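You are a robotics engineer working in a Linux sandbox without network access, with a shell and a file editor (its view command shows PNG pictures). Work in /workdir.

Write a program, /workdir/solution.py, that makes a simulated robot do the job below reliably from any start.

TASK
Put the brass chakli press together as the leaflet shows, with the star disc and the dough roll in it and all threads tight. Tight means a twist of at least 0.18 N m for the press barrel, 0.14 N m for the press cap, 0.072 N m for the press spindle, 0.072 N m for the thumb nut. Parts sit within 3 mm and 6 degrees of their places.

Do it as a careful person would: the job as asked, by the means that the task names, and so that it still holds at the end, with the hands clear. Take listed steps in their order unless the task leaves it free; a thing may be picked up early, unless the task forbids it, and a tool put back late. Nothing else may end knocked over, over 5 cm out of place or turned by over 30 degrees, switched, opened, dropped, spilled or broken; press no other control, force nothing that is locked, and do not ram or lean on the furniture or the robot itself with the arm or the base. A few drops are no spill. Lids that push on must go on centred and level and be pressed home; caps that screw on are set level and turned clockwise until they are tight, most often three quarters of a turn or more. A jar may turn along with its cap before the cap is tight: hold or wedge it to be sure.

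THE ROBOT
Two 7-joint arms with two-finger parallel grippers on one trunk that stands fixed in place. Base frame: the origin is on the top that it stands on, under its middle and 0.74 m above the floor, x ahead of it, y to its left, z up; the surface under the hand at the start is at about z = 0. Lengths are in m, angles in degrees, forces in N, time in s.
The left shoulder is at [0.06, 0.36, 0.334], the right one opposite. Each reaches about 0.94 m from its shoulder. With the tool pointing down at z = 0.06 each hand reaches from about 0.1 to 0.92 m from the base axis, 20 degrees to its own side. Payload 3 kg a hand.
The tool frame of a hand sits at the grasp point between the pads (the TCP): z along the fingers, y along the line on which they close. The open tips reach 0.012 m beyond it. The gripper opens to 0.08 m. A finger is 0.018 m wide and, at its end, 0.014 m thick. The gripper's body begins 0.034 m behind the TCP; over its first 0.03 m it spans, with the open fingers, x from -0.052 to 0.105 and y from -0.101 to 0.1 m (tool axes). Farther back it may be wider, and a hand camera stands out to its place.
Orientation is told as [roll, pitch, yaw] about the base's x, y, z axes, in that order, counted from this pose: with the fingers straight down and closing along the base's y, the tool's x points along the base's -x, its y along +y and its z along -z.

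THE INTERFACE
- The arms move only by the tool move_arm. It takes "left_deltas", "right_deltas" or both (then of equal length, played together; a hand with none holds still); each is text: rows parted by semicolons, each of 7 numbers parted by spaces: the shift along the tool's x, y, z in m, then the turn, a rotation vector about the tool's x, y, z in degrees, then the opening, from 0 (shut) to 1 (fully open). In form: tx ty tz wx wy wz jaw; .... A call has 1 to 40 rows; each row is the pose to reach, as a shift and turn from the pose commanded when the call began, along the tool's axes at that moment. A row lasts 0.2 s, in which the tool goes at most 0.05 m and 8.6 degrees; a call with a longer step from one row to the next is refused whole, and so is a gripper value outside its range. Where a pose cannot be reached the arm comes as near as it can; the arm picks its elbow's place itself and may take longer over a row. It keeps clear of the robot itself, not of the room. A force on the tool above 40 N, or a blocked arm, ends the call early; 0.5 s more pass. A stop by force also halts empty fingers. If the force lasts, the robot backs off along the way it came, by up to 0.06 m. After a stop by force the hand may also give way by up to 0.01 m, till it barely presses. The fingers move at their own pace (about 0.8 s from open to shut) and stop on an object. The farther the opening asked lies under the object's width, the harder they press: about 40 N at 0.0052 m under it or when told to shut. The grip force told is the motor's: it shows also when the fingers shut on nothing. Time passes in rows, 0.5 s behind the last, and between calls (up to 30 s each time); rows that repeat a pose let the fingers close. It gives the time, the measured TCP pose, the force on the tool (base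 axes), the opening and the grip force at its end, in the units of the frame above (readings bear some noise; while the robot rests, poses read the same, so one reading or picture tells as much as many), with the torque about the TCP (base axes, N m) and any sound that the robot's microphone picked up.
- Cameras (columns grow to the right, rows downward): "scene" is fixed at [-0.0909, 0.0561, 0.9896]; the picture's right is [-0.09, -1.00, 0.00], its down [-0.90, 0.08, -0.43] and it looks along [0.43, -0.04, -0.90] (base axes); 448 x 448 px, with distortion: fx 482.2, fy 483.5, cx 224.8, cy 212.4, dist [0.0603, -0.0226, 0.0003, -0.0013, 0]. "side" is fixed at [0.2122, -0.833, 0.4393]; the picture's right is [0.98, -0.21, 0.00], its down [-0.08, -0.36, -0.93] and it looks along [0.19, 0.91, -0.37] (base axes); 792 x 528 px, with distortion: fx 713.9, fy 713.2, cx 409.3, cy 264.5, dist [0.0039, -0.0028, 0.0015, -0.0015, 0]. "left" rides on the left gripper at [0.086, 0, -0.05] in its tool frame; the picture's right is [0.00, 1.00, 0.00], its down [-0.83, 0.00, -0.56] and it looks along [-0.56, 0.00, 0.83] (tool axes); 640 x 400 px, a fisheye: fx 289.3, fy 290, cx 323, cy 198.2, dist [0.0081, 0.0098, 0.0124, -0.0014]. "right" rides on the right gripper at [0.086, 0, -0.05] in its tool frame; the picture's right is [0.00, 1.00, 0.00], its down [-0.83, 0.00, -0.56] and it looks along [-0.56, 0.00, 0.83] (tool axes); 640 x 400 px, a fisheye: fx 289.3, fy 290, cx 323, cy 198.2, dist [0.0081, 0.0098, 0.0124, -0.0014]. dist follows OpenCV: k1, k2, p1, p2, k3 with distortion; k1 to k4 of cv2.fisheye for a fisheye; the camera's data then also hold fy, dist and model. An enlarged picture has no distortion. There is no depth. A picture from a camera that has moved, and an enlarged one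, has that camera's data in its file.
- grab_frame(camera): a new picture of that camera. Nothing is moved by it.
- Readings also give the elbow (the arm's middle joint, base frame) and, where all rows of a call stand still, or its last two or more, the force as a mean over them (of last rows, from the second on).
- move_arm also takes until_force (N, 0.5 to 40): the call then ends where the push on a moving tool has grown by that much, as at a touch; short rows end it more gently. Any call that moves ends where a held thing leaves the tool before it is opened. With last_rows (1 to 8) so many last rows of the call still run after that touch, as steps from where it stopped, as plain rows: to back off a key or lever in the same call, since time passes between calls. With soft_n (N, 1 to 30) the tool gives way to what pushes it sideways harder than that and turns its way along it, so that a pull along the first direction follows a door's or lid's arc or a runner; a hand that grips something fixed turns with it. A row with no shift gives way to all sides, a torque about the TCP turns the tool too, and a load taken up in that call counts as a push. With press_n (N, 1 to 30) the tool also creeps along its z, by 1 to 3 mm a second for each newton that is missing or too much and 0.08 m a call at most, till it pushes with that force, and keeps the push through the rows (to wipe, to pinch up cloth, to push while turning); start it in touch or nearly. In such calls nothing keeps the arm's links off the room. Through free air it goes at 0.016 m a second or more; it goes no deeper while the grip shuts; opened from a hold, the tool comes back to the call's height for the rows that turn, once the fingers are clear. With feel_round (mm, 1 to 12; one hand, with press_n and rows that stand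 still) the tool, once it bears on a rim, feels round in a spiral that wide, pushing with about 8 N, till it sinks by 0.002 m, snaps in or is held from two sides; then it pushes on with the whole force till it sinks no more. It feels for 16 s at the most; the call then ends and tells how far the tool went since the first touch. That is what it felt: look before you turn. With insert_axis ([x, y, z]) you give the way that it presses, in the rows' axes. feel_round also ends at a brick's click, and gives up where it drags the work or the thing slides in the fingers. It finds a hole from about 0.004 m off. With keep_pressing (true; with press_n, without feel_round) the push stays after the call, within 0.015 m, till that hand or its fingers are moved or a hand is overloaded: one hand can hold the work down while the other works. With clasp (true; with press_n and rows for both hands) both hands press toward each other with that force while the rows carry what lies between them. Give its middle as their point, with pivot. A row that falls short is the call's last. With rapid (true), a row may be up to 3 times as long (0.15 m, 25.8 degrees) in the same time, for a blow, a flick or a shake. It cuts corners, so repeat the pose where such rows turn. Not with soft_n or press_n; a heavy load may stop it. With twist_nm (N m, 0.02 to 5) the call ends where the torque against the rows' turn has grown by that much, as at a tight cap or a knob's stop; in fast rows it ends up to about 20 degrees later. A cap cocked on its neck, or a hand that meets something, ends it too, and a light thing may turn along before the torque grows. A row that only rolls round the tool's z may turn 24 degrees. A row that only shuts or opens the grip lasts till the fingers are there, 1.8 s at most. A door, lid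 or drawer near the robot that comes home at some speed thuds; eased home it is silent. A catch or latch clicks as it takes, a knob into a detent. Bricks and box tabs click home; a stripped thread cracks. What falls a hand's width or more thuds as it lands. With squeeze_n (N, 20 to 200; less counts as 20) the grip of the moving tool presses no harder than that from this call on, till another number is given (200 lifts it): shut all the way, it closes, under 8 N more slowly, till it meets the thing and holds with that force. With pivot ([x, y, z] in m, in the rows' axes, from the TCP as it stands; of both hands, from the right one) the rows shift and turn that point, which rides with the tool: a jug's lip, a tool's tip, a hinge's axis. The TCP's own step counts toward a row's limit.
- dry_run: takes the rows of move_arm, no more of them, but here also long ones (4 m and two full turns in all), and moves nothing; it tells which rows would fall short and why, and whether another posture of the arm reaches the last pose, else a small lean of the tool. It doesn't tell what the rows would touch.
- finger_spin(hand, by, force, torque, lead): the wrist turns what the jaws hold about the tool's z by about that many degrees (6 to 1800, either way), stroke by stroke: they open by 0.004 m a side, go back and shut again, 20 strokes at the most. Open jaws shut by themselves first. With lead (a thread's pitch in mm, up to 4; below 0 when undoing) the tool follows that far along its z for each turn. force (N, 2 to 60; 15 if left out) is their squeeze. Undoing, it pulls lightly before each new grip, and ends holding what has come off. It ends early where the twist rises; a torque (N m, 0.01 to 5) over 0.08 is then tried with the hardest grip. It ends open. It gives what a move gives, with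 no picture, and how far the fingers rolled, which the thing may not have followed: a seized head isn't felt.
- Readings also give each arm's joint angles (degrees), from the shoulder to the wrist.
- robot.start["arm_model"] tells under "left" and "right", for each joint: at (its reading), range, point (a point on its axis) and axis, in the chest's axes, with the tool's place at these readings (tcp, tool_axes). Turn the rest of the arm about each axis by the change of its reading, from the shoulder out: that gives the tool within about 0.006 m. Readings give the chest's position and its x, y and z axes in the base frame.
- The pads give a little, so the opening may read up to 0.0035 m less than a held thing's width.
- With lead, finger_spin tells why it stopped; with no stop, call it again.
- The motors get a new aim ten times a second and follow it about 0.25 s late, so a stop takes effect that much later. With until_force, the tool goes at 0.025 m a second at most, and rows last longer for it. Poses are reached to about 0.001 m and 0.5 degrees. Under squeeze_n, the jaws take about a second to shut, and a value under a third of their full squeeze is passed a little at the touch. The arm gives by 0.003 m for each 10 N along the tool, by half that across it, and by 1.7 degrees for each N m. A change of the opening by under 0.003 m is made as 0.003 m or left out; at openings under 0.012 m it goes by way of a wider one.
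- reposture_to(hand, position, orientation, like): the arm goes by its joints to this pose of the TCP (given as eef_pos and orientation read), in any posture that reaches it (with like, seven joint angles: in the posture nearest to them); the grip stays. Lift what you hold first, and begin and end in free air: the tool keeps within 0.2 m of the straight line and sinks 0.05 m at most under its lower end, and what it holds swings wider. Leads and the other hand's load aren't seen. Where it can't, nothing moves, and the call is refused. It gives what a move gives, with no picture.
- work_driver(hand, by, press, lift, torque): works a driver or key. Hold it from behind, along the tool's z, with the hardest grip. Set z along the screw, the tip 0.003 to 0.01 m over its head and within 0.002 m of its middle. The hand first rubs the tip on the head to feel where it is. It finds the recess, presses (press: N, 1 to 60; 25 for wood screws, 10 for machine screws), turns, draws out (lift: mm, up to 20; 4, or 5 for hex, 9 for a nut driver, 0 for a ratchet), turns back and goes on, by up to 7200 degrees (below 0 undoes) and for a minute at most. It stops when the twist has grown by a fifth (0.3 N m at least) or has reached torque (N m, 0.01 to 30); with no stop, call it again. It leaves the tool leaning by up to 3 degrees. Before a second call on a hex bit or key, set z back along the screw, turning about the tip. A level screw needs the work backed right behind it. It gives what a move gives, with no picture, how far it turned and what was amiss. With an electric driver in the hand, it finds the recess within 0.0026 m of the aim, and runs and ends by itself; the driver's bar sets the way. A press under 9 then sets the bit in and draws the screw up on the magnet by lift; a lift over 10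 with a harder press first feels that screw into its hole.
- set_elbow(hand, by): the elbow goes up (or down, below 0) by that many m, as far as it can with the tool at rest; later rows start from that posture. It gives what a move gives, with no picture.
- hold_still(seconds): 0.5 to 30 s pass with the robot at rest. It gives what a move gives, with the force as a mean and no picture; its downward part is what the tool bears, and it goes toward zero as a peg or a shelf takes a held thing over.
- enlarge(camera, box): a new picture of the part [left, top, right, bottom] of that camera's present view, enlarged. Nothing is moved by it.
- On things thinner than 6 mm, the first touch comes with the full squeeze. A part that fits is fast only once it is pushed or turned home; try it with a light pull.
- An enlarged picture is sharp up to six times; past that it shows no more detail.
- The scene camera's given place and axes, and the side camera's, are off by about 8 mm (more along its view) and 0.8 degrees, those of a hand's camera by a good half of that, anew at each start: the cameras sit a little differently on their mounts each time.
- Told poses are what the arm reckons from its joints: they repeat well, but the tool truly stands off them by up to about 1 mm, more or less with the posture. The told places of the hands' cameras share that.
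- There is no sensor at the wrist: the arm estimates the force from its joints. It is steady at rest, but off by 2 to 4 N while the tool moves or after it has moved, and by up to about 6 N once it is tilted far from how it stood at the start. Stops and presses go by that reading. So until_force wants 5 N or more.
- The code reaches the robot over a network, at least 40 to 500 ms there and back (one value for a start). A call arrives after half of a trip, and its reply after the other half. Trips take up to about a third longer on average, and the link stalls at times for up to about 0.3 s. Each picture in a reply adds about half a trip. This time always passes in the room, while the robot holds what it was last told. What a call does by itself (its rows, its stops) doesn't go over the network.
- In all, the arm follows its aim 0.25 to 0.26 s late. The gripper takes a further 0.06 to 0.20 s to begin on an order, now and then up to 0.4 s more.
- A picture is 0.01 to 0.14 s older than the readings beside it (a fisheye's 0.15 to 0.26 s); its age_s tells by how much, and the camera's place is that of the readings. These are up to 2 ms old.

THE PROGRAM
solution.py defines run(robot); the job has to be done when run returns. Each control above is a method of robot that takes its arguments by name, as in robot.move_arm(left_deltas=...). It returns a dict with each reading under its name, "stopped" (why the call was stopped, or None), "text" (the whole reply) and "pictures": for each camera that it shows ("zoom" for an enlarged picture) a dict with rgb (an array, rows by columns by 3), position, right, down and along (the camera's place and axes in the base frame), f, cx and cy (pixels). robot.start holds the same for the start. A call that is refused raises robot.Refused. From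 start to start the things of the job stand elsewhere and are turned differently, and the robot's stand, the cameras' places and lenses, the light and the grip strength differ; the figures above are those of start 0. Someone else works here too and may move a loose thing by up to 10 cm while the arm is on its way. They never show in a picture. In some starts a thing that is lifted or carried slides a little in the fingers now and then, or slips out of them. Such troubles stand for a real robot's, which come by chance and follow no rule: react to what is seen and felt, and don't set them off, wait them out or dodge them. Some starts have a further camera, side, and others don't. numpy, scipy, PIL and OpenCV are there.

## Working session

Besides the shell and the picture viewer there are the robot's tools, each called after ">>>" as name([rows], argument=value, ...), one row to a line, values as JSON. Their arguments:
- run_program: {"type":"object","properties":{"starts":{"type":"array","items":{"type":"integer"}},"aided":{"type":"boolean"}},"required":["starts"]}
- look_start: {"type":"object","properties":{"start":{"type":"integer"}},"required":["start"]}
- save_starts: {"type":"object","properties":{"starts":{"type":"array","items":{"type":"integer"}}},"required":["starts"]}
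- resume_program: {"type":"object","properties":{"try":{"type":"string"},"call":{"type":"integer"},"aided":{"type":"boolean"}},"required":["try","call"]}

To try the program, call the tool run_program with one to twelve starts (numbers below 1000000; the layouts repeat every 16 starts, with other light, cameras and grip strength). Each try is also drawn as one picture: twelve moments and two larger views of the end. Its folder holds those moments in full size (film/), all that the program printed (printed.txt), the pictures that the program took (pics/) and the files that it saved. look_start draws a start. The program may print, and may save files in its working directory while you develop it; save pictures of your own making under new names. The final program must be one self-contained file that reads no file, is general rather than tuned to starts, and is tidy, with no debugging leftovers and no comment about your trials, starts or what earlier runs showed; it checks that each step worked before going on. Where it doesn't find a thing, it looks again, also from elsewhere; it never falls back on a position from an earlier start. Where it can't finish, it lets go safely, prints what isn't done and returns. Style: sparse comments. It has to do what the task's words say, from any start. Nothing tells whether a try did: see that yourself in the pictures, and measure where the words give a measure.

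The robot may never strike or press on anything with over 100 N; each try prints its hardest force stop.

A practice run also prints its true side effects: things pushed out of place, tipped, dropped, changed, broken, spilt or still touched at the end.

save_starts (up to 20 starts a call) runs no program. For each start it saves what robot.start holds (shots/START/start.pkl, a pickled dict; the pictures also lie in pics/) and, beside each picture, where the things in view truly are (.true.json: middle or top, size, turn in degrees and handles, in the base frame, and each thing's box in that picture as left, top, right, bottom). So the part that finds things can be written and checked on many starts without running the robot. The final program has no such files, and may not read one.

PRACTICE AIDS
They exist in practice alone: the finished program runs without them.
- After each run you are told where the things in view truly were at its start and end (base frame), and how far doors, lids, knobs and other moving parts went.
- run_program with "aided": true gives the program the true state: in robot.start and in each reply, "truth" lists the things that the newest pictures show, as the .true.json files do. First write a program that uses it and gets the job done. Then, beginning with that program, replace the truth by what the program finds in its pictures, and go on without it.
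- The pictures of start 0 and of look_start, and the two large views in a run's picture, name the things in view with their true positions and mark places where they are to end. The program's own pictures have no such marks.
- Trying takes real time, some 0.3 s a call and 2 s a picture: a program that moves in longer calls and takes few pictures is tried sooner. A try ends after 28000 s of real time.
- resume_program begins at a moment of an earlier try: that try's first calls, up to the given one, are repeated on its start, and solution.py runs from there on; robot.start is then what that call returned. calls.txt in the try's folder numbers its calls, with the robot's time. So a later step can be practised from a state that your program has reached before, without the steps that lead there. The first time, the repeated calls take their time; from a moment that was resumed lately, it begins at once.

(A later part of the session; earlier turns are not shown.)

```bash
cd /workdir && cat src/a_geom.py src/b_arm.py src/c_hand.py
```

```text
"""Puts the brass chakli press together with two arms and their wrist cameras."""
import contextlib
from dataclasses import dataclass, field, replace

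import cv2
import numpy as np
from scipy.sparse.csgraph import dijkstra
from scipy.spatial.transform import Rotation

MM = 0.001
EX, EY, EZ = np.eye(3)
HANDS = ("left", "right")
TOOL_DOWN = np.diag([-1.0, 1.0, -1.0])


class Trouble(Exception):
    """A step went wrong in a way that a new look and a new attempt may mend."""


class Refusal(Trouble):
    """The robot did not take a call."""


# ---------------------------------------------------------------- geometry

def unit(v):
    v = np.asarray(v, float)
    return v / np.maximum(np.linalg.norm(v, axis=-1, keepdims=True), 1e-12)


def norm(v):
    return np.linalg.norm(v, axis=-1)


def pose(position=(0, 0, 0), axes=np.eye(3)):
    t = np.eye(4)
    t[:3, :3], t[:3, 3] = axes, position
    return t


def turn(axis, degrees):
    return pose(axes=Rotation.from_rotvec(unit(axis) * np.radians(degrees)).as_matrix())


def shift(x=0.0, y=0.0, z=0.0):
    return pose((x, y, z))


def twist(six):
    return pose(six[:3], Rotation.from_rotvec(six[3:]).as_matrix())


def inverse(t):
    return pose(-t[:3, :3].T @ t[:3, 3], t[:3, :3].T)


def apply(t, points):
    return np.asarray(points) @ t[:3, :3].T + t[:3, 3]


def angle(a, b):
    return np.degrees(np.arccos(np.clip(np.sum(unit(a) * unit(b), axis=-1), -1, 1)))


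def rotvec(axes):
    return Rotation.from_matrix(axes).as_rotvec()


def frame(position, z, x_hint=EX):
    z = unit(z)
    y = np.cross(z, x_hint)
    y = unit(y if norm(y) > 1e-3 else np.cross(z, EY + 0.3 * EZ))
    return pose(position, np.column_stack([np.cross(y, z), y, z]))


def blend(a, b, share):
    axes = a[:3, :3] @ Rotation.from_rotvec(share * rotvec(a[:3, :3].T @ b[:3, :3])).as_matrix()
    return pose(a[:3, 3] + share * (b[:3, 3] - a[:3, 3]), axes)


def pointing_down(position, yaw):
    return pose(position) @ turn(EZ, yaw) @ pose(axes=TOOL_DOWN)


def heading(t):
    return np.degrees(np.arctan2(t[1, 0], t[0, 0]))


def lean(t):
    return angle(t[:3, 2], EZ)


def ring_of(count, radius, z=0.0):
    a = np.linspace(0, 2 * np.pi, count, endpoint=False)
    return np.column_stack([radius * np.cos(a), radius * np.sin(a), np.full(count, z)])


def wrap(degrees, period=360.0):
    return (degrees + period / 2) % period - period / 2


# ---------------------------------------------------------------- the arm

class Kinematics:
    """One arm, from the model that the robot tells. Works on stacks of postures (degrees)."""

    def __init__(self, model, chest):
        self.zero = np.array(model["at"])
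        self.low, self.high = np.array(model["range"]).T
        self.axes = unit(np.array(model["axis"]) @ chest[:3, :3].T)
        self.points = apply(chest, model["point"])
        tool_axes = Rotation.from_matrix(np.array(model["tool_axes"]).T).as_matrix()
        self.tool = chest @ pose(model["tcp"], tool_axes)
        self.cross = np.array([np.cross(np.eye(3), a) for a in self.axes])
        self.shoulder = self.points[1]
        self.column = np.array([(*self.shoulder[:2], z, 0.078) for z in np.arange(0.0, 0.36, 0.04)])
        self.easy = np.array([0.0, 0.0, 0.0, 125.0, 0.0, 55.0, -45.0])
        self.weights = np.array([0.5, 0.6, 1.0, 0.3, 1.0, 0.6, 0.15])
        self.link_of, self.centres, self.radii = self._link_balls()

    def _link_balls(self):
        shoulder, upper, elbow, wrist = self.points[1:5]
        forearm = self.axes[4] * np.sign(self.axes[4] @ (wrist - elbow))
        balls = [(0, shoulder + s * self.axes[1], 0.055) for s in (-0.075, 0.075)]
        balls += [(2, shoulder + s * (upper - shoulder), 0.065) for s in (0.4, 0.7, 1.0)]
        balls += [(3, elbow + s * self.axes[3], 0.06) for s in (-0.05, 0.05)]
        balls += [(4, wrist - s * forearm, 0.06) for s in (0.38, 0.3, 0.22)]
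        balls += [(4, wrist - s * forearm - d * np.sign(shoulder[1]) * self.axes[5], 0.05)
                  for s in (0.14, 0.07, 0.0) for d in (0.0, 0.07)]
        balls += [(5, apply(self.tool, (0, 0, -z)), 0.05) for z in (0.145, 0.19, 0.24)]
        balls += [(5, (wrist + apply(self.tool, (0, 0, -0.207))) / 2, 0.055)]
        return tuple(np.array(column) for column in zip(*balls))

    def links(self, q):
        moved, out = np.tile(np.eye(4), (len(q), 1, 1)), []
        for k, a in enumerate(np.radians(q - self.zero).T):
            r = (np.eye(3) + np.sin(a)[:, None, None] * self.cross[k]
                 + (1 - np.cos(a))[:, None, None] * (self.cross[k] @ self.cross[k]))
            step = np.zeros_like(moved)
            step[:, :3, :3], step[:, :3, 3], step[:, 3, 3] = r, self.points[k] - r @ self.points[k], 1
            moved = moved @ step
            out.append(moved)
        return np.stack(out, axis=1)

    def forward(self, q):
        return self.links(np.atleast_2d(q))[:, 6] @ self.tool

    def balls(self, q):
        links = self.links(np.atleast_2d(q))[:, self.link_of]
        return np.einsum("nkij,kj->nki", links[..., :3, :3], self.centres) + links[..., :3, 3]

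    def margin(self, q):
        return np.minimum(q - self.low, self.high - q)

    def strain(self, q):
        near_limit = np.maximum(0, 1 - self.margin(q) / 25)
        return np.sum(self.weights * ((q - self.easy) / 90) ** 2 + 4 * near_limit ** 2, axis=-1)

    def solve(self, goals, q, relax=0.0, rounds=12):
        """Damped least squares; with relax the spare freedom is used to ease the posture."""
        q = np.array(q, float)
        for k in range(rounds + 1):
            links = self.links(q)
            tool = links[:, 6] @ self.tool
            miss = np.hstack([goals[:, :3, 3] - tool[:, :3, 3],
                              0.3 * rotvec(goals[:, :3, :3] @ tool[:, :3, :3].transpose(0, 2, 1))])
            if k == rounds:
                return q, norm(miss) < 0.5 * MM
            axes = np.einsum("nkij,kj->nki", links[..., :3, :3], self.axes)
            points = np.einsum("nkij,kj->nki", links[..., :3, :3], self.points) + links[..., :3, 3]
            jac = np.concatenate([np.cross(axes, tool[:, None, :3, 3] - points), 0.3 * axes], axis=2)
            pull = np.zeros_like(q)
            if np.any(relax) and k < rounds - 5:
                slope = (2 * self.weights * (q - self.easy) / 90 ** 2
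                         + 8 / 25 * np.maximum(0, 1 - (self.high - q) / 25)
                         - 8 / 25 * np.maximum(0, 1 - (q - self.low) / 25))
                pull = -np.reshape(relax, (-1, 1)) * np.clip(8 * slope, -0.12, 0.12)
            miss = miss - np.einsum("nki,nk->ni", jac, pull)
            gram = jac.transpose(0, 2, 1) @ jac + 2e-4 * np.eye(6)
            step = pull + (jac @ np.linalg.solve(gram, miss[..., None]))[..., 0]
            step /= np.maximum(1, np.abs(step).max(axis=1, keepdims=True) / 0.45)
            q = np.clip(q + np.degrees(step), self.low + 1, self.high - 1)

    def postures(self, goals):
        """For each goal several postures (goal, choice, joint) and their strain, inf where it fails."""
        goals = np.asarray(goals)
        toward = goals[:, :3, 3] - 0.15 * goals[:, :3, 2] - self.shoulder
        bearing = np.degrees(np.arctan2(toward[:, 1], toward[:, 0])) * np.sign(self.axes[0, 2])
        kinds = [(0, 0, 0, 0), (-50, -30, 60, 50), (50, -30, -60, -50), (20, 20, -20, 90), (-20, 20, 20, -90),
                 (-25, 45, 45, -45), (25, 45, -45, 45)]
        relax = np.tile([1, 1, 1, 1, 1, 0, 0], len(goals))
        seeds = np.tile(self.easy, (len(goals), len(kinds), 1))
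        seeds[:, :, [0, 1, 2, 4]] = kinds
        seeds[:, :, 0] += bearing[:, None]
        seeds, goals = seeds.reshape(-1, 7), np.repeat(goals, len(kinds), axis=0)
        for rounds in (6, 34):
            local = self.forward(seeds)[:, :3, :3].transpose(0, 2, 1) @ goals[:, :3, :3]
            roll = np.degrees(np.arctan2(local[:, 1, 0] - local[:, 0, 1], local[:, 0, 0] + local[:, 1, 1]))
            seeds[:, 6] = self.easy[6] + wrap(seeds[:, 6] + roll * self.roll_sign - self.easy[6])
            seeds, reached = self.solve(goals, seeds, relax, rounds)
        strain = np.where(reached & (self.margin(seeds).min(axis=1) > 3), self.strain(seeds), np.inf)
        return seeds.reshape(-1, len(kinds), 7), strain.reshape(-1, len(kinds))

    @property
    def roll_sign(self):
        return np.sign(self.axes[6] @ self.tool[:3, 2])


LENS = pose((0.086, 0, -0.05), np.column_stack([EY, unit((-0.8275, 0, -0.5615)), unit((-0.5615, 0, 0.8275))]))
FULL_GAP = 0.08
PARKED = np.array([20.0, -45.0, 0.0, 105.0, 0.0, 120.0, -45.0])


@dataclass
class View:
    """An undistorted picture with the tool's pose; the hand knows how its camera sits."""
    rgb: np.ndarray
    f: float
    centre: np.ndarray
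    hand: "Hand"
    tool: np.ndarray
    gap: float
    shades: np.ndarray
    others: list = field(default_factory=list)
    maps: dict = field(default_factory=dict)

    @property
    def camera(self):
        return self.tool @ LENS @ self.hand.mount

    def project(self, points, camera=None):
        local = apply(inverse(self.camera if camera is None else camera), points)
        return self.centre + self.f * local[..., :2] / np.maximum(local[..., 2:], 1e-4)

    def inside(self, pixels, border=0):
        size = np.array(self.rgb.shape[1::-1])
        return np.all((pixels >= border) & (pixels <= size - 1 - border), axis=-1)

    def from_tool(self):
        back = inverse(self.tool)
        return replace(self, tool=np.eye(4), shades=self.shades[:0], others=[t.moved(back) for t in self.others])


class Hand:
    """One arm with its gripper and camera. All hands share the newest readings."""

    def __init__(self, robot, name, readings):
        self.robot, self.name, self.readings = robot, name, readings
        start = robot.start
        chest = pose(start["chest position"], np.array(start["chest axes"]).T)
        self.arm = Kinematics(start["arm_model"][name], chest)
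        self.lens = {key: start["pictures"][name][key] for key in ("f", "cx", "cy")}
        self.picture_size = np.array(start["pictures"][name]["rgb"].shape[1::-1])
        self.side = np.sign(self.arm.shoulder[1])
        self.mount = np.eye(4)
        self.colours = None
        self.opening = min(FULL_GAP, self.gap)
        self.load = None
        self.pick = None
        self.sunk = 0.0
        self.idle_twists = []
        self.other = None

    def read(self, key):
        return np.array(self.readings[f"{self.name}_{key}"], float)

    @property
    def tool(self):
        axes = Rotation.from_euler("xyz", self.read("orientation"), degrees=True).as_matrix()
        return pose(self.read("eef_pos"), axes @ TOOL_DOWN)

    @property
    def joints(self):
        return self.read("joint angles")

    @property
    def winding(self):
        """How far the wrist is rolled clockwise from the middle of its range."""
        return (self.joints[6] - self.arm.easy[6]) * self.arm.roll_sign

    def wound(self, winding):
        return np.append(self.joints[:6], self.arm.easy[6] + winding * self.arm.roll_sign)

    @property
    def yaw(self):
        return heading(self.tool @ pose(axes=TOOL_DOWN))

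    @property
    def held(self):
        return self.load.moved(self.tool)

    @property
    def gap(self):
        return float(self.read("finger_gap"))

    @property
    def roll_torque(self):
        return float(self.read("wrist_torque") @ self.tool[:3, 2])

    def call(self, control, **arguments):
        try:
            reply = getattr(self.robot, control)(**arguments)
        except self.robot.Refused as refusal:
            raise Refusal(f"{control} was refused: {refusal}") from refusal
        if "time" in reply:
            self.readings.update(reply)
        if self.load and (self.gap < 0.004 or "left the tool" in (reply.get("stopped") or "")):
            load, self.load = self.load, None
            self.rest(1.0)
            if self.gap > 0.004 and self.read("grip_force") > 0.4:
                self.load = load
            raise Trouble(f"the {load.shape.name} slipped {'in' if self.load else 'out of'} the hand")
        return reply

    def text(self, steps):
        rows = [(*t[:3, 3], *np.degrees(rotvec(t[:3, :3])), self.opening / FULL_GAP) for t in steps]
        return {f"{self.name}_deltas": "; ".join(" ".join(f"{v:.5f}" for v in row) for row in rows)}

    def rows(self, steps, **options):
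        """Runs steps given in the tool's own frame; tells why they were stopped, if they were."""
        return self.call("move_arm", **self.text(steps), **options)["stopped"]

    def step(self, change, pace=0.025, spin=7.0, **options):
        degrees = np.degrees(norm(rotvec(change[:3, :3])))
        count = int(np.clip(np.ceil(max(norm(change[:3, 3]) / pace, degrees / spin)), 1, 40))
        return self.rows([blend(np.eye(4), change, k / count) for k in range(1, count + 1)], **options)

    def move(self, goal, **options):
        return self.step(inverse(self.tool) @ goal, **options)

    def creep(self, goal, force=8.0):
        """Goes straight to the goal, mending its course on the way; tells whether a touch stopped it."""
        for short, pace in ((9 * MM, 5 * MM), (3 * MM, 2 * MM), (0.0, 1.5 * MM)):
            way = goal[:3, 3] - self.tool[:3, 3]
            if short == 0 or norm(way) > short + 2 * MM:
                if self.move(pose(-short * unit(way)) @ goal, pace=pace, spin=2.0, until_force=force):
                    return True
        return False

    def roll(self, degrees, spin=20.0):
        count = int(np.clip(np.ceil(abs(degrees) / spin), 1, 40))
        return self.rows([turn(EZ, degrees * k / count) for k in range(1, count + 1)])

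    def strain(self, steps, push):
        """Runs steps under a push along the tool, giving way sideways so that nothing is tipped."""
        self.sunk = push * 0.4 * MM
        stopped = self.rows(steps, press_n=push, soft_n=2)
        if stopped:
            raise Trouble(f"the {self.name} hand was stopped: {stopped}")

    def rest(self, seconds=0.5):
        self.call("hold_still", seconds=seconds)

    def jaws(self, opening):
        self.opening = float(np.clip(opening, 0, FULL_GAP))
        self.rows([np.eye(4)])

    def grasp(self, width):
        self.jaws(0.0)
        if self.gap > width:
            self.rest()
        if abs(self.gap - width + 0.001) > 0.004:
            raise Trouble(f"the {self.name} hand missed its grip")

    def hug(self, width):
        """Closes on something soft till it presses with a newton or two."""
        for under in (3.3, 6.4):
            self.jaws(width - under * MM)
            forces = []
            for _ in range(3):
                self.rest()
                forces.append(self.read("grip_force"))
            if np.mean(forces[1:]) > 0.7:
                return
        raise Trouble(f"the {self.name} hand missed its grip")

    def release(self, spare, back):
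        """Opens the jaws and draws them back, the farther after a push, which leaves the arm's aim too deep."""
        self.load = None
        self.jaws(self.gap + spare)
        back, self.sunk = back + self.sunk, 0.0
        self.step(shift(z=-back), pace=0.015)

    def repose(self, joints, splits=2):
        """Goes straight by the joints, in halves where the tool would swing wide or the whole is refused."""
        tools = self.arm.forward(np.linspace(self.joints, joints, 21))
        places, goal = tools[:, :3, 3], tools[-1]
        astray = norm(places - np.linspace(places[0], places[-1], 21)).max()
        if astray < 0.16 and places[:, 2].min() > places[[0, -1], 2].min() - 0.035:
            angles = Rotation.from_matrix(goal[:3, :3] @ TOOL_DOWN).as_euler("xyz", degrees=True)
            try:
                stopped = self.call("reposture_to", hand=self.name, position=goal[:3, 3].tolist(),
                                    orientation=angles.tolist(), like=np.asarray(joints).tolist())["stopped"]
            except Refusal:
                if not splits:
                    raise
                splits -= 1
            else:
                if stopped:
                    raise Trouble(f"the {self.name} arm was stopped: {stopped}")
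                return
        self.repose((self.joints + joints) / 2, splits)
        self.repose(joints, splits)

    def look(self, points, margin, others=()):
        """Takes an enlarged picture of some points and a margin round them."""
        local = apply(inverse(self.tool @ LENS @ self.mount), np.atleast_2d(points))
        pixels = self.lens["f"] * np.arctan2(norm(local[:, :2]), local[:, 2])[:, None] * unit(local[:, :2])
        extra = self.lens["f"] * np.arctan2(margin, norm(local))[:, None]
        low, high = (pixels - extra).min(axis=0), (pixels + extra).max(axis=0)
        middle = (low + high) / 2 + (self.lens["cx"], self.lens["cy"])
        half = np.clip((high - low).max() / 2, 45, self.picture_size[1] / 2)
        middle = np.clip(middle, half, self.picture_size - half)
        box = [int(v) for v in (*(middle - half), *(middle + half))]
        shot = self.call("enlarge", camera=self.name, box=box)["pictures"]["zoom"]
        shades = np.vstack([hand.bulk(hand.joints) for hand in (self, self.other)])
        others = [*others, self.held] if self.load else list(others)
        return View(shot["rgb"], shot["f"], np.array([shot["cx"], shot["cy"]]), self, self.tool, self.gap, shades, others)

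    def bulk(self, joints):
        return np.vstack([np.column_stack([self.arm.balls(joints)[0], self.arm.radii]), self.arm.column])
```

```bash
cd /workdir && cat src/h_grips.py; cat dev/dbg.py; cat dev/tight.sh dev/rel.py dev/full.py dev/sum.sh
```

```text
# ---------------------------------------------------------------- choosing grips

@dataclass(eq=False)
class Grip:
    """The tool on a part: turned round the part's axis, then slanted off it about the closing line."""
    where: np.ndarray
    width: float
    around: float
    slant: float
    back: float


def grips(width, height, slants=(0,), backs=(0,), arounds=range(0, 360, 15), x=0, tip=0):
    return [Grip(shift(x * MM, 0, height * MM) @ turn(EZ, around) @ turn(EY, slant) @ turn(EX, tip)
                 @ pose(axes=TOOL_DOWN) @ shift(z=-back * MM), width * MM, around, slant, back)
            for around in arounds for slant in slants for back in backs]


def either_way(low, high, step=5):
    return sorted({sign * slant for slant in range(low, high + 1, step) for sign in (-1, 1)})


def by_the_ends(length, x=0):
    return [grip for tip in (-90, 90) for grip in grips(length, length / 2, backs=(*SHALLOW, 11, 13), x=x, tip=tip)]


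SKIM = 6.5
SHALLOW = (0, 3, 6, 8.5)
ANY_SLANT = either_way(0, 180, 10)
WORKING_GRIPS = {
    DISC: grips(48, 8) + grips(48, 8, backs=(SKIM,)), BARREL: grips(50, 81), DOUGH: grips(39.5, 48),
    PISTON: grips(14, 29), CAP: grips(22, 27), SPINDLE: grips(18, 79), CRANK: grips(20, 14, arounds=(0,)),
    NUT: grips(23, 14.5),
}
RIGHTING_GRIPS = {
    DISC: [],
    BARREL: grips(50, 74, either_way(25, 70)) + grips(50, 16, either_way(110, 155)),
    DOUGH: grips(39.5, 31, either_way(0, 75)),
    PISTON: grips(14, 24, either_way(0, 110), SHALLOW),
    CAP: grips(58, 7, either_way(0, 180), SHALLOW) + grips(22, 22, either_way(0, 60), SHALLOW),
    SPINDLE: grips(18, 76, either_way(25, 75), SHALLOW),
    CRANK: grips(17.5, 30, either_way(0, 130), SHALLOW, x=60),
    NUT: grips(23, 9, either_way(0, 180), SHALLOW),
}
SHIFTING_GRIPS = {
    DISC: [],
    BARREL: [grip for height in (14, 30, 45, 60, 76) for grip in grips(50, height, ANY_SLANT, (0, 4, 7))],
    DOUGH: grips(39.5, 25, ANY_SLANT, SHALLOW) + by_the_ends(49.6),
    PISTON: grips(14, 20, ANY_SLANT, SHALLOW) + grips(43, 1.5, ANY_SLANT, SHALLOW) + by_the_ends(32.5),
    CAP: grips(58, 7, ANY_SLANT, SHALLOW) + grips(22, 22, ANY_SLANT, SHALLOW),
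    SPINDLE: grips(18, 76, ANY_SLANT, SHALLOW) + grips(9.8, 56, ANY_SLANT, SHALLOW),
    CRANK: (grips(17.5, 30, ANY_SLANT, SHALLOW, x=60) + grips(20, 6, ANY_SLANT, SHALLOW, (0, 180))
            + by_the_ends(8, x=30)),
    NUT: grips(23, 9, ANY_SLANT, SHALLOW) + grips(23, 13, ANY_SLANT, SHALLOW) + by_the_ends(17),
}
MAY_LEAN = {BARREL: 5, DOUGH: 10, PISTON: 25, CAP: 25, SPINDLE: 0, CRANK: 20, NUT: 20, DISC: 0}
APPROACH = 0.05


@dataclass
class Pick:
    """A way to take a part. rest is the pose in which it is then set down; a working grip has none."""
    cost: float
    grip: Grip
    opening: float
    hand: Hand = None
    postures: np.ndarray = None
    rest: np.ndarray = None


def tidy_frame(thing):
    """Gives a round part the frame whose x points highest, so that grips square to the table are among its grips."""
    if not thing.shape.turned:
        return thing
    where = thing.where
    if thing.shape is DOUGH and where[2, 2] < -0.5:
        where = flipped(thing).where
    return replace(thing, where=frame(where[:3, 3], where[:3, 2], EZ if abs(where[2, 2]) < 0.97 else EX))


def level(thing):
    return thing.turned(np.cross(thing.where[:3, 2], EZ), lean(thing.where))


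def flipped(thing):
    middle = shift(z=thing.shape.height / 2)
    return replace(thing, where=thing.where @ middle @ turn(EX, 180) @ inverse(middle))


def clear_picks(room, thing, choice):
    """The grips that the open hand can get to without a touch, the best first."""
    air = airborne(room.boards, thing)
    thing = thing.moved(shift(z=-air * (abs(air) < 0.003)))
    choice = [g for g in choice if thing.where[2] @ g.where[:, 2] < -0.45 and abs(thing.where[2] @ g.where[:, 1]) < 0.55]
    picks = []
    for spare, extra in ((0.016, 0.0), (0.008, 0.8)):
        for width in {g.width for g in choice}:
            group, opening = [g for g in choice if g.width == width], min(width + spare, FULL_GAP)
            tools = np.array([thing.where @ g.where for g in group])
            near = np.full(len(group), np.inf)
            for back in (0, 0.015, 0.03, APPROACH):
                live = np.flatnonzero(near > 0.0012)
                if len(live):
                    open_hand = tools[live] @ shift(z=-back)
                    near[live] = np.minimum(near[live], room.tool_clearance(open_hand, opening, extra=thing))
            picks += [Pick(g.back / 6 + extra + 2 * (1 - ramp(d, 0.001, 0.007)) + 3 * abs(t[2, 1]) + (t[2, 2] + 1), g, opening)
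                      for g, d, t in zip(group, near, tools) if d > 0.0012]
    return sorted(picks, key=lambda p: p.cost)


def reachable_picks(room, thing, picks, hands):
    """The picks with the hand and the postures for each, the best first. hands tells each hand's handicap."""
    found = []
    for hand, handicap in hands.items() if picks else ():
        tools = [thing.where @ p.grip.where for p in picks]
        postures, costs = room.postures(hand, [[t @ shift(z=-APPROACH), t, shift(z=0.07) @ t] for t in tools])
        found += [replace(p, cost=p.cost + cost + handicap + room.whim(), hand=hand, postures=q)
                  for p, q, cost in zip(picks, postures, costs) if np.isfinite(cost)]
    return sorted(found, key=lambda p: p.cost)


def sampled(picks, batch):
    """One of four batches, each with some of the best picks and some from all over the rest."""
    return picks[batch:32:4] + picks[32 + batch::max(4, len(picks) // 32)]


def grounded(shape, where):
    """The same pose with the part's middle over the origin and its lowest point at z = 0."""
    middle = apply(where, shape.middle)
    return shift(-middle[0], -middle[1], -apply(where, shape.points)[:, 2].min()) @ where


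def way_to_set_down(thing, grip, tilt):
    """A pose in which the part can be let go with the hand clear of a flat top, and its cost.

    The pose is near to the given tilt; without one, the part keeps its own.
    """
    balls = hand_balls(min(grip.width + 0.016, FULL_GAP))
    best = None, np.inf
    for leaning in range(0, 1 if tilt is None else MAY_LEAN[thing.shape] + 1, 5):
        aim = thing.where if tilt is None else turn(EY, -np.sign(grip.slant) * (tilt + leaning)) @ turn(EZ, -grip.around)
        where = grounded(thing.shape, aim)
        tool = where @ grip.where
        drop = max(0.0, 0.0025 - np.min(apply(tool, balls[:, :3])[:, 2] - balls[:, 3]))
        cost = leaning / 8 + drop / 0.003
        if tool[2, 2] < -0.4 and drop < (0.002 if thing.shape in (BARREL, DOUGH) else 0.005) and cost < best[1]:
            best = shift(z=drop) @ where, cost
    return best


def free_spots(room, shape, upright):
    """Level places with room round them to set a part down and take it again from above."""
    if shape is SPINDLE and upright:
        spots = np.array([t.where[:3, 3] for t in room.stands if t.shape is HOLDER]).reshape(-1, 3)
        return spots, np.zeros(len(spots))
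    if shape is DISC:
        spots = np.array([t.where[:3, 3] for t in room.stands if t.shape is PEDESTAL]).reshape(-1, 3) + (0, 0, PEDESTAL.height)
        spots = spots[room.clearance(spots[:, None], 0.0, [PEDESTAL, BOARD], floor=False) > 0.02]
        return spots, np.zeros(len(spots))
    spots = np.array([(x, y, 0.0) for x in np.arange(0.17, 0.45, 0.02) for y in np.arange(-0.36, 0.37, 0.02)])
    spread = norm((shape.points - shape.middle)[:, :2]).max() if upright else shape.reach
    heights = ground(room.boards, spots[:, None] + ring_of(12, spread + 0.008))
    spots[:, 2] = heights[:, 0]
    space = room.clearance(spots[:, None] + (0, 0, 0.02), 0.0, [BOARD, shape], floor=False) - spread
    handy = [np.abs(norm((spots - hand.arm.shoulder)[:, :2]) - 0.52) < 0.18 for hand in room.workers()]
    keep = (np.ptp(heights, axis=1) == 0) & (space > 0.02) & np.any(handy, axis=0)
    return spots[keep], 2 * (1 - ramp(space[keep], 0.02, 0.07))


def plan_set_down(room, pick, thing):
    """Places at which the part can be set down, the best first, each with its cost and postures."""
    spots, costs = free_spots(room, thing.shape, lean(pick.rest) < 45)
    costs = costs + 4 * norm(spots - thing.middle) + 6 * np.maximum(0, norm(spots[:, :2] - (0.3, 0)) - 0.15)
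    order = np.argsort(costs)[:36]
    places = np.array([pose(spots[k]) @ turn(EZ, yaw) @ pick.rest for k in order for yaw in range(0, 360, 30)])
    if not len(places):
        return []
    tools = places @ pick.grip.where
    near = np.minimum(*(room.tool_clearance(tools @ shift(z=-back), pick.opening, skip=[thing.shape]) for back in (0, APPROACH)))
    start = thing.where @ pick.grip.where
    swing = norm(rotvec(start[:3, :3].T @ tools[:, :3, :3]))
    costs = np.where(near > 0.0015, np.repeat(costs[order], 12) + 2 * (1 - ramp(near, 0.002, 0.012)) + 0.3 * swing, np.inf)
    costs = costs.reshape(-1, 12)
    best = [12 * spot + yaw for yaw in range(12) for spot in np.argsort(costs[:, yaw])[[0, len(costs) // 4]]
            if np.isfinite(costs[spot, yaw])]
    if not best:
        return []
    paths = [[shift(z=APPROACH) @ tools[k], tools[k], tools[k] @ shift(z=-APPROACH)] for k in best]
    postures, strain = room.postures(pick.hand, paths, pick.postures[-1])
    total = costs.ravel()[best] + strain
    return [(total[k], places[best[k]], postures[k]) for k in np.argsort(total) if np.isfinite(total[k])]


def settled(room, thing):
    """How a part comes to rest when it is let go."""
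    thing = level(thing) if lean(thing.where) < 45 else thing
    return tidy_frame(thing.moved(shift(z=ground(room.boards, thing.middle) - thing.points[:, 2].min())))


def working_pick(room, thing, hands):
    """The best grip for working a part that stands upright into the press, or None."""
    workers = dict.fromkeys(hands, 3.0) if thing.shape is DISC else {}
    workers.update(room.workers())
    hands = {hand: cost + workers[hand] for hand, cost in hands.items() if hand in workers}
    picks = clear_picks(room, thing, WORKING_GRIPS[thing.shape]) if lean(thing.where) < 35 else []
    for batch in (picks[:24], picks[24:]):
        for pick in reachable_picks(room, thing, batch, hands):
            return pick
    return None


def moves(room, thing, hands, choice, tilt):
    """Ways to take a part and set it down at a tilt: the part, the pick, the place and the postures there."""
    things = [thing] + [tidy_frame(flipped(thing))] * int(thing.shape is DOUGH and abs(thing.where[2, 2]) < 0.5)
    options = []
    for variant in things:
        picks, ways = clear_picks(room, variant, choice), {}
        for pick in picks:
            ways[pick.grip] = ways.get(pick.grip) or way_to_set_down(variant, pick.grip, tilt)
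            pick.rest, pick.cost = ways[pick.grip][0], pick.cost + ways[pick.grip][1]
        options.append((variant, sorted((p for p in picks if np.isfinite(p.cost)), key=lambda p: p.cost)))
    for batch in range(4):
        found = [(variant, pick) for variant, picks in options
                 for pick in reachable_picks(room, variant, sampled(picks, batch), hands)]
        plans = []
        for variant, pick in sorted(found, key=lambda f: f[1].cost)[:8]:
            places = plan_set_down(room, pick, variant)
            if places:
                plans.append((pick.cost + places[0][0], variant, pick, places))
            if len(plans) == 3:
                break
        if plans:
            _, variant, pick, places = min(plans, key=lambda p: p[0])
            yield from ((variant, pick, place, postures) for _, place, postures in places[:12:2])


def plan_move(room, thing, hands):
    """A move that stands the part upright, or else one after which that can be done."""
    shape, both = thing.shape, dict.fromkeys(room.hands, 0.0)
    kinds = [(RIGHTING_GRIPS, 0)] + [(RIGHTING_GRIPS, 90)] * int(lean(thing.where) > 120) + [(SHIFTING_GRIPS, None)]
    doubtful = []
    for choice, tilt in kinds:
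        for plan in moves(room, thing, hands, choice[shape], tilt):
            then = settled(room, Thing(shape, plan[2]))
            if lean(then.where) < 45:
                leads_on = working_pick(room, then, both)
            else:
                leads_on = any(moves(room, then, both, RIGHTING_GRIPS[shape], 90 * (lean(then.where) > 120)))
            if leads_on:
                return plan
            doubtful.append(plan)
    if not doubtful:
        raise Trouble(f"the {shape.name} cannot be taken where it lies")
    return doubtful[0]


# ---- development helpers (not part of the final program)
import pickle, time, os, sys
np.set_printoptions(precision=4, suppress=True, linewidth=220)
TRUTH = {}
CALLS = [0]
VIEWS = [0]
_call = Hand.call
def _logged(self, control, **a):
    CALLS[0] += 1
    try:
        r = _call(self, control, **a)
    except Trouble as e:
        log('   #%d %s REFUSED %s like %s now %s' % (CALLS[0], control, e, np.round(a.get('like', 0)), state(self))); raise
    for t in r.get('truth', []): TRUTH[t['name']] = t
    if control not in ('enlarge', 'dry_run'):
        opts = {k: v for k, v in a.items() if not k.endswith('deltas') and k not in ('hand', 'position', 'orientation', 'like')}
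        last = [v.split('; ') for k, v in a.items() if k.endswith('deltas')]
        last = '%d rows to %s' % (len(last[0]), ' '.join('%g' % round(float(x), 4 if i < 3 else 2) for i, x in enumerate(last[0][-1].split()))) if last else ''
        log('   #%d %s %s %s -> %s' % (CALLS[0], control, last, opts or '', state(self, r)), quiet=True)
    elif control == 'dry_run':
        log('   #%d dry_run %s' % (CALLS[0], r['text']), quiet=True)
    return r
Hand.call = _logged
_STD = ('eef_pos', 'orientation', 'contact_force', 'wrist_torque', 'finger_gap', 'grip_force', 'joint angles', 'elbow', 'mean force')
def state(h, r=None):
    L = h.readings; n = h.name
    extra = {k: v for k, v in (r or {}).items() if not k.endswith(_STD) and not k.startswith('chest') and 'joints allow' not in k and k not in ('time', 'text', 'truth', 'pictures', 'stopped')}
    extra = {k: str(v)[:150] for k, v in extra.items() if not k.startswith(('head pan', 'stopped', 'stops so', 'taken'))}
    return '%s t%.1f p%s o%s F%s Tz%.2f gap%.4f g%.1f q%s %s %s' % (n[0], L['time'], L[n+'_eef_pos'], L[n+'_orientation'], L[n+'_contact_force'], h.roll_torque, h.gap, L[n+'_grip_force'], [round(a) for a in L[n+'_joint angles']], ('STOP ' + L['stopped'].replace('the commanded pose', 'cmd')[8:120]) if L['stopped'] else '', extra or '')
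def log(*a, quiet=True):
    with open('log.txt', 'a') as f: print(*a, file=f)
    if not quiet: print(*a)
_look = Hand.look
def _saved_look(self, *a, **k):
    v = _look(self, *a, **k); VIEWS[0] += 1; v.number = VIEWS[0]
    pickle.dump(dict(rgb=cv2.imencode('.png', v.rgb)[1], f=v.f, centre=v.centre, hand=self.name, mount=self.mount, tool=v.tool, gap=v.gap, shades=v.shades, others=[(t.shape.name, t.where) for t in v.others], colours=self.colours, joints=self.joints, truth=dict(TRUTH), call=CALLS[0]), open('v%03d.pkl' % VIEWS[0], 'wb'))
    log('   #%d view %d' % (CALLS[0], VIEWS[0]))
    return v
Hand.look = _saved_look
def truth(name):
    return [t for n, t in TRUTH.items() if name in n and 'board' not in n and 'leaflet' not in n][0]
def make_hands(robot):
    for t in robot.start.get('truth', []): TRUTH[t['name']] = t
    readings = dict(robot.start)
    L, R = Hand(robot, 'left', readings), Hand(robot, 'right', readings)
    L.other, R.other = R, L
    return L, R
def best_q(h, T):
    q, s = h.arm.postures([T]); i = s[0].argmin()
    return q[0, i] if np.isfinite(s[0, i]) else None
SHAPES = {s.name: s for s in (RING, DISC, SPARE, BARREL, DOUGH, PISTON, CAP, SPINDLE, CRANK, NUT, BOARD, HOLDER, PEDESTAL, LEAFLET)}
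def desc(t):
    return '%-10s foot %s lean %.1f axis %s head %.1f q %.2f' % (t.shape.name, np.round(t.where[:3, 3]*1000, 1), lean(t.where), np.round(t.where[:3, 2], 3), heading(t.where), t.quality)
def _pack(t): return None if t is None else (t.shape.name, t.where.copy(), t.quality)
def _unpack(p): return None if p is None else Thing(SHAPES[p[0]], p[1], p[2])
def checkpoint(job, name):
    job.hands[0].rest(); r = job.room
    d = dict(call=CALLS[0], views=VIEWS[0], busy=job.busy and job.busy.name, leaflet=_pack(r.leaflet), truth=dict(TRUTH),
             lists={k: [_pack(t) for t in getattr(r, k)] for k in ('boards', 'stands', 'things', 'press')},
             extra={k: v for k, v in vars(job).items() if k not in ('hands', 'room', 'busy')},
             hands=[dict(idle=h.idle_twists, mount=h.mount, colours=h.colours, opening=h.opening, load=_pack(h.load), arm=vars(h.arm), lens=h.lens, picture_size=h.picture_size, side=h.side) for h in job.hands])
    pickle.dump(d, open('state_%s.pkl' % name, 'wb')); log('CHECKPOINT', name, 'call', CALLS[0], 't', job.hands[0].readings['time'])
def restore(robot, run, name):
    d = pickle.load(open('/workdir/runs/%s/state_%s.pkl' % (run, name), 'rb'))
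    job = Builder.__new__(Builder); readings = dict(robot.start); job.hands = []
    for n, hd in zip(HANDS, d['hands']):
        h = Hand.__new__(Hand); vars(h).update(hd); h.sunk = 0.0; h.pick = None; h.idle_twists = hd.get('idle', []); h.robot, h.name, h.readings, h.load = robot, n, readings, _unpack(hd['load'])
        arm = Kinematics.__new__(Kinematics); vars(arm).update(hd['arm']); arm.link_of, arm.centres, arm.radii = arm._link_balls(); h.arm = arm; job.hands.append(h)
    job.hands[0].other, job.hands[1].other = job.hands[::-1]
    job.room = Room(job.hands); job.room.leaflet = _unpack(d['leaflet']); vars(job).update(d['extra'])
    for k, v in d['lists'].items(): setattr(job.room, k, [_unpack(p) for p in v])
    job.busy = job.hands[HANDS.index(d['busy'])]; CALLS[0], VIEWS[0] = d['call'], d['views']; TRUTH.update(d['truth'])
    return job
def _trace(cls, name):
    f = getattr(cls, name)
    def g(self, *a, **k):
        t0 = time.process_time(); log('>> %s %s' % (name, ' '.join(getattr(getattr(x, 'shape', None), 'name', '') or getattr(x, 'name', '') for x in a)))
        try: r = f(self, *a, **k)
        except Trouble as e: log('<< %s TROUBLE %s' % (name, e)); raise
        out = [x for x in (r if isinstance(r, tuple) else (r,)) if isinstance(x, (Thing, Pick))]
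        if name == 'feel_twist': log('TWIST P%d n%d %.3f' % (a[1], len(r), np.mean(r or [0])))
        if name == 'measure_load': out = [a[0].load]
        if name == 'take_stock': out = self.room.things
        log('<< %s %.1fs %s' % (name, time.process_time()-t0, ('\n      ' if len(out) > 2 else ' | ').join(desc(x) if isinstance(x, Thing) else 'pick %s cost %.1f around %d slant %d open %.0f' % (x.hand.name, x.cost, x.grip.around, x.grip.slant, x.opening*1000) for x in out)))
        return r
    setattr(cls, name, g)
for _c in (Scout, Porter, Builder):
    for _n in [n for n, f in vars(_c).items() if callable(f) and n not in ('__init__', 'known', 'note', 'forget', 'holding', 'press_top', 'place_press', 'views_from', 'close_views', 'axis', 'foot', 'work_points', 'lower', 'fresh_hold', 'wind_back', 'recentre')]: _trace(_c, _n)
_fit = fit
def fit(thing, views, *a, **k):
    r = _fit(thing, views, *a, **k)
    if sys._getframe(1).f_code.co_name not in ('refit', 'find_furniture', 'locate_press', '<genexpr>', '<listcomp>'): log('      fit(%s) %s' % (sys._getframe(1).f_code.co_name, desc(r)))
    return r
def tell(h, *names):
    h.call('grab_frame', camera='scene') if 0 else h.look(h.tool[:3, 3] - (0, 0, 0.03), 0.07)
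    for n in names:
        t = truth(n); log('  truth', {k: v for k, v in t.items() if k not in ('size', 'box')}, quiet=False)
#!/bin/bash
# tight.sh RUN from to : pressing calls only
sed -n "/$2/,/$3/p" /workdir/runs/$1/log.txt | grep "press_n\|^TRUTH\|<< examine" | sed -E "s/^ *#([0-9]+) move_arm ([0-9]+) rows.*'press_n': ([0-9]+).* p\[([^]]*)\] o\[([^]]*)\] F\[([^]]*)\] Tz([-0-9.]+) gap([0-9.]+) g([0-9.]+) q\[[^]]*\] *(STOP)?.*/\1 r\2 P\3 p \4 o \5 F \6 T \7 \8 g\9/; s/\| (crank|thumb nut|sieve disc|ribbon disc) [^|]*//g" | cut -c1-250
import pickle,sys,glob,os,re
for run in sys.argv[1:]:
    out=[]; last=None; ref={}
    for l in open('runs/%s/log.txt'%run):
        m=re.match(r'\s+#\d+ view (\d+)',l)
        if m: last=int(m[1])
        m=re.match(r'>> set_on \w+ (\w+)',l)
        P={'barrel':('press barrel','press ring'),'cap':('press cap','press barrel'),'spindle':('press spindle','press cap'),'thumb':('thumb nut','press spindle')}
        if m or l.startswith('CHECKPOINT'):
            T=pickle.load(open('runs/%s/v%03d.pkl'%(run,last),'rb'))['truth']
            rel=lambda k:T[P[k][0]]['yaw']-T[P[k][1]]['yaw']
            if m: ref[m[1]]=rel(m[1])
            elif ref: out.append('%s: %s'%(l.split()[1],' '.join('%s %d'%(k[:2],(v-rel(k))%360) for k,v in ref.items())))
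    print(run,' | '.join(out))
def truths():
    out = []
    for n, t in TRUTH.items():
        if 'board' in n or 'leaflet' in n or 'tilt' not in t: continue
        out.append('%s %s t%s z%s' % (n.replace('press ', ''), [round(1000*x) for x in t['centre'][:2]], t['tilt'], [round(1000*x) for x in t['foot_top_z']]))
    return ' | '.join(out)
_complete, _begin, _recover = Builder.complete, Builder.begin, Builder.recover
def complete(self, step):
    _complete(self, step); checkpoint(self, step.shape.name.split()[0]); log('TRUTH', truths())
def begin(self):
    _begin(self); checkpoint(self, 'known'); log('TRUTH', truths())
def recover(self, step):
    log('TRUTH', truths()); return _recover(self, step)
Builder.complete, Builder.begin, Builder.recover = complete, begin, recover
def resume(robot, run, name):
    builder = restore(robot, run, name)
    try:
        for step in STEPS[len(builder.room.press) - 1:]: builder.complete(step)
        print('The press is together')
    except Trouble as trouble: print('Stopped', trouble)
    builder.finish()
#!/bin/bash
# sum.sh RUN... : one screen per run
for r in "$@"; do echo "== $r"; grep -h "TWIST\|TROUBLE\|CHECKPOINT\|<< examine\|STOP.*force on the tool.*above\|sound" /workdir/runs/$r/log.txt | sed 's/axis \[[^]]*\]//; s/  */ /g' | awk '/TROUBLE/{k=$0; sub(/^<< [a-z_]* /,"",k); if(k==last) next; last=k} !/TROUBLE/{last=""} {print}' | cut -c1-150; done
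```

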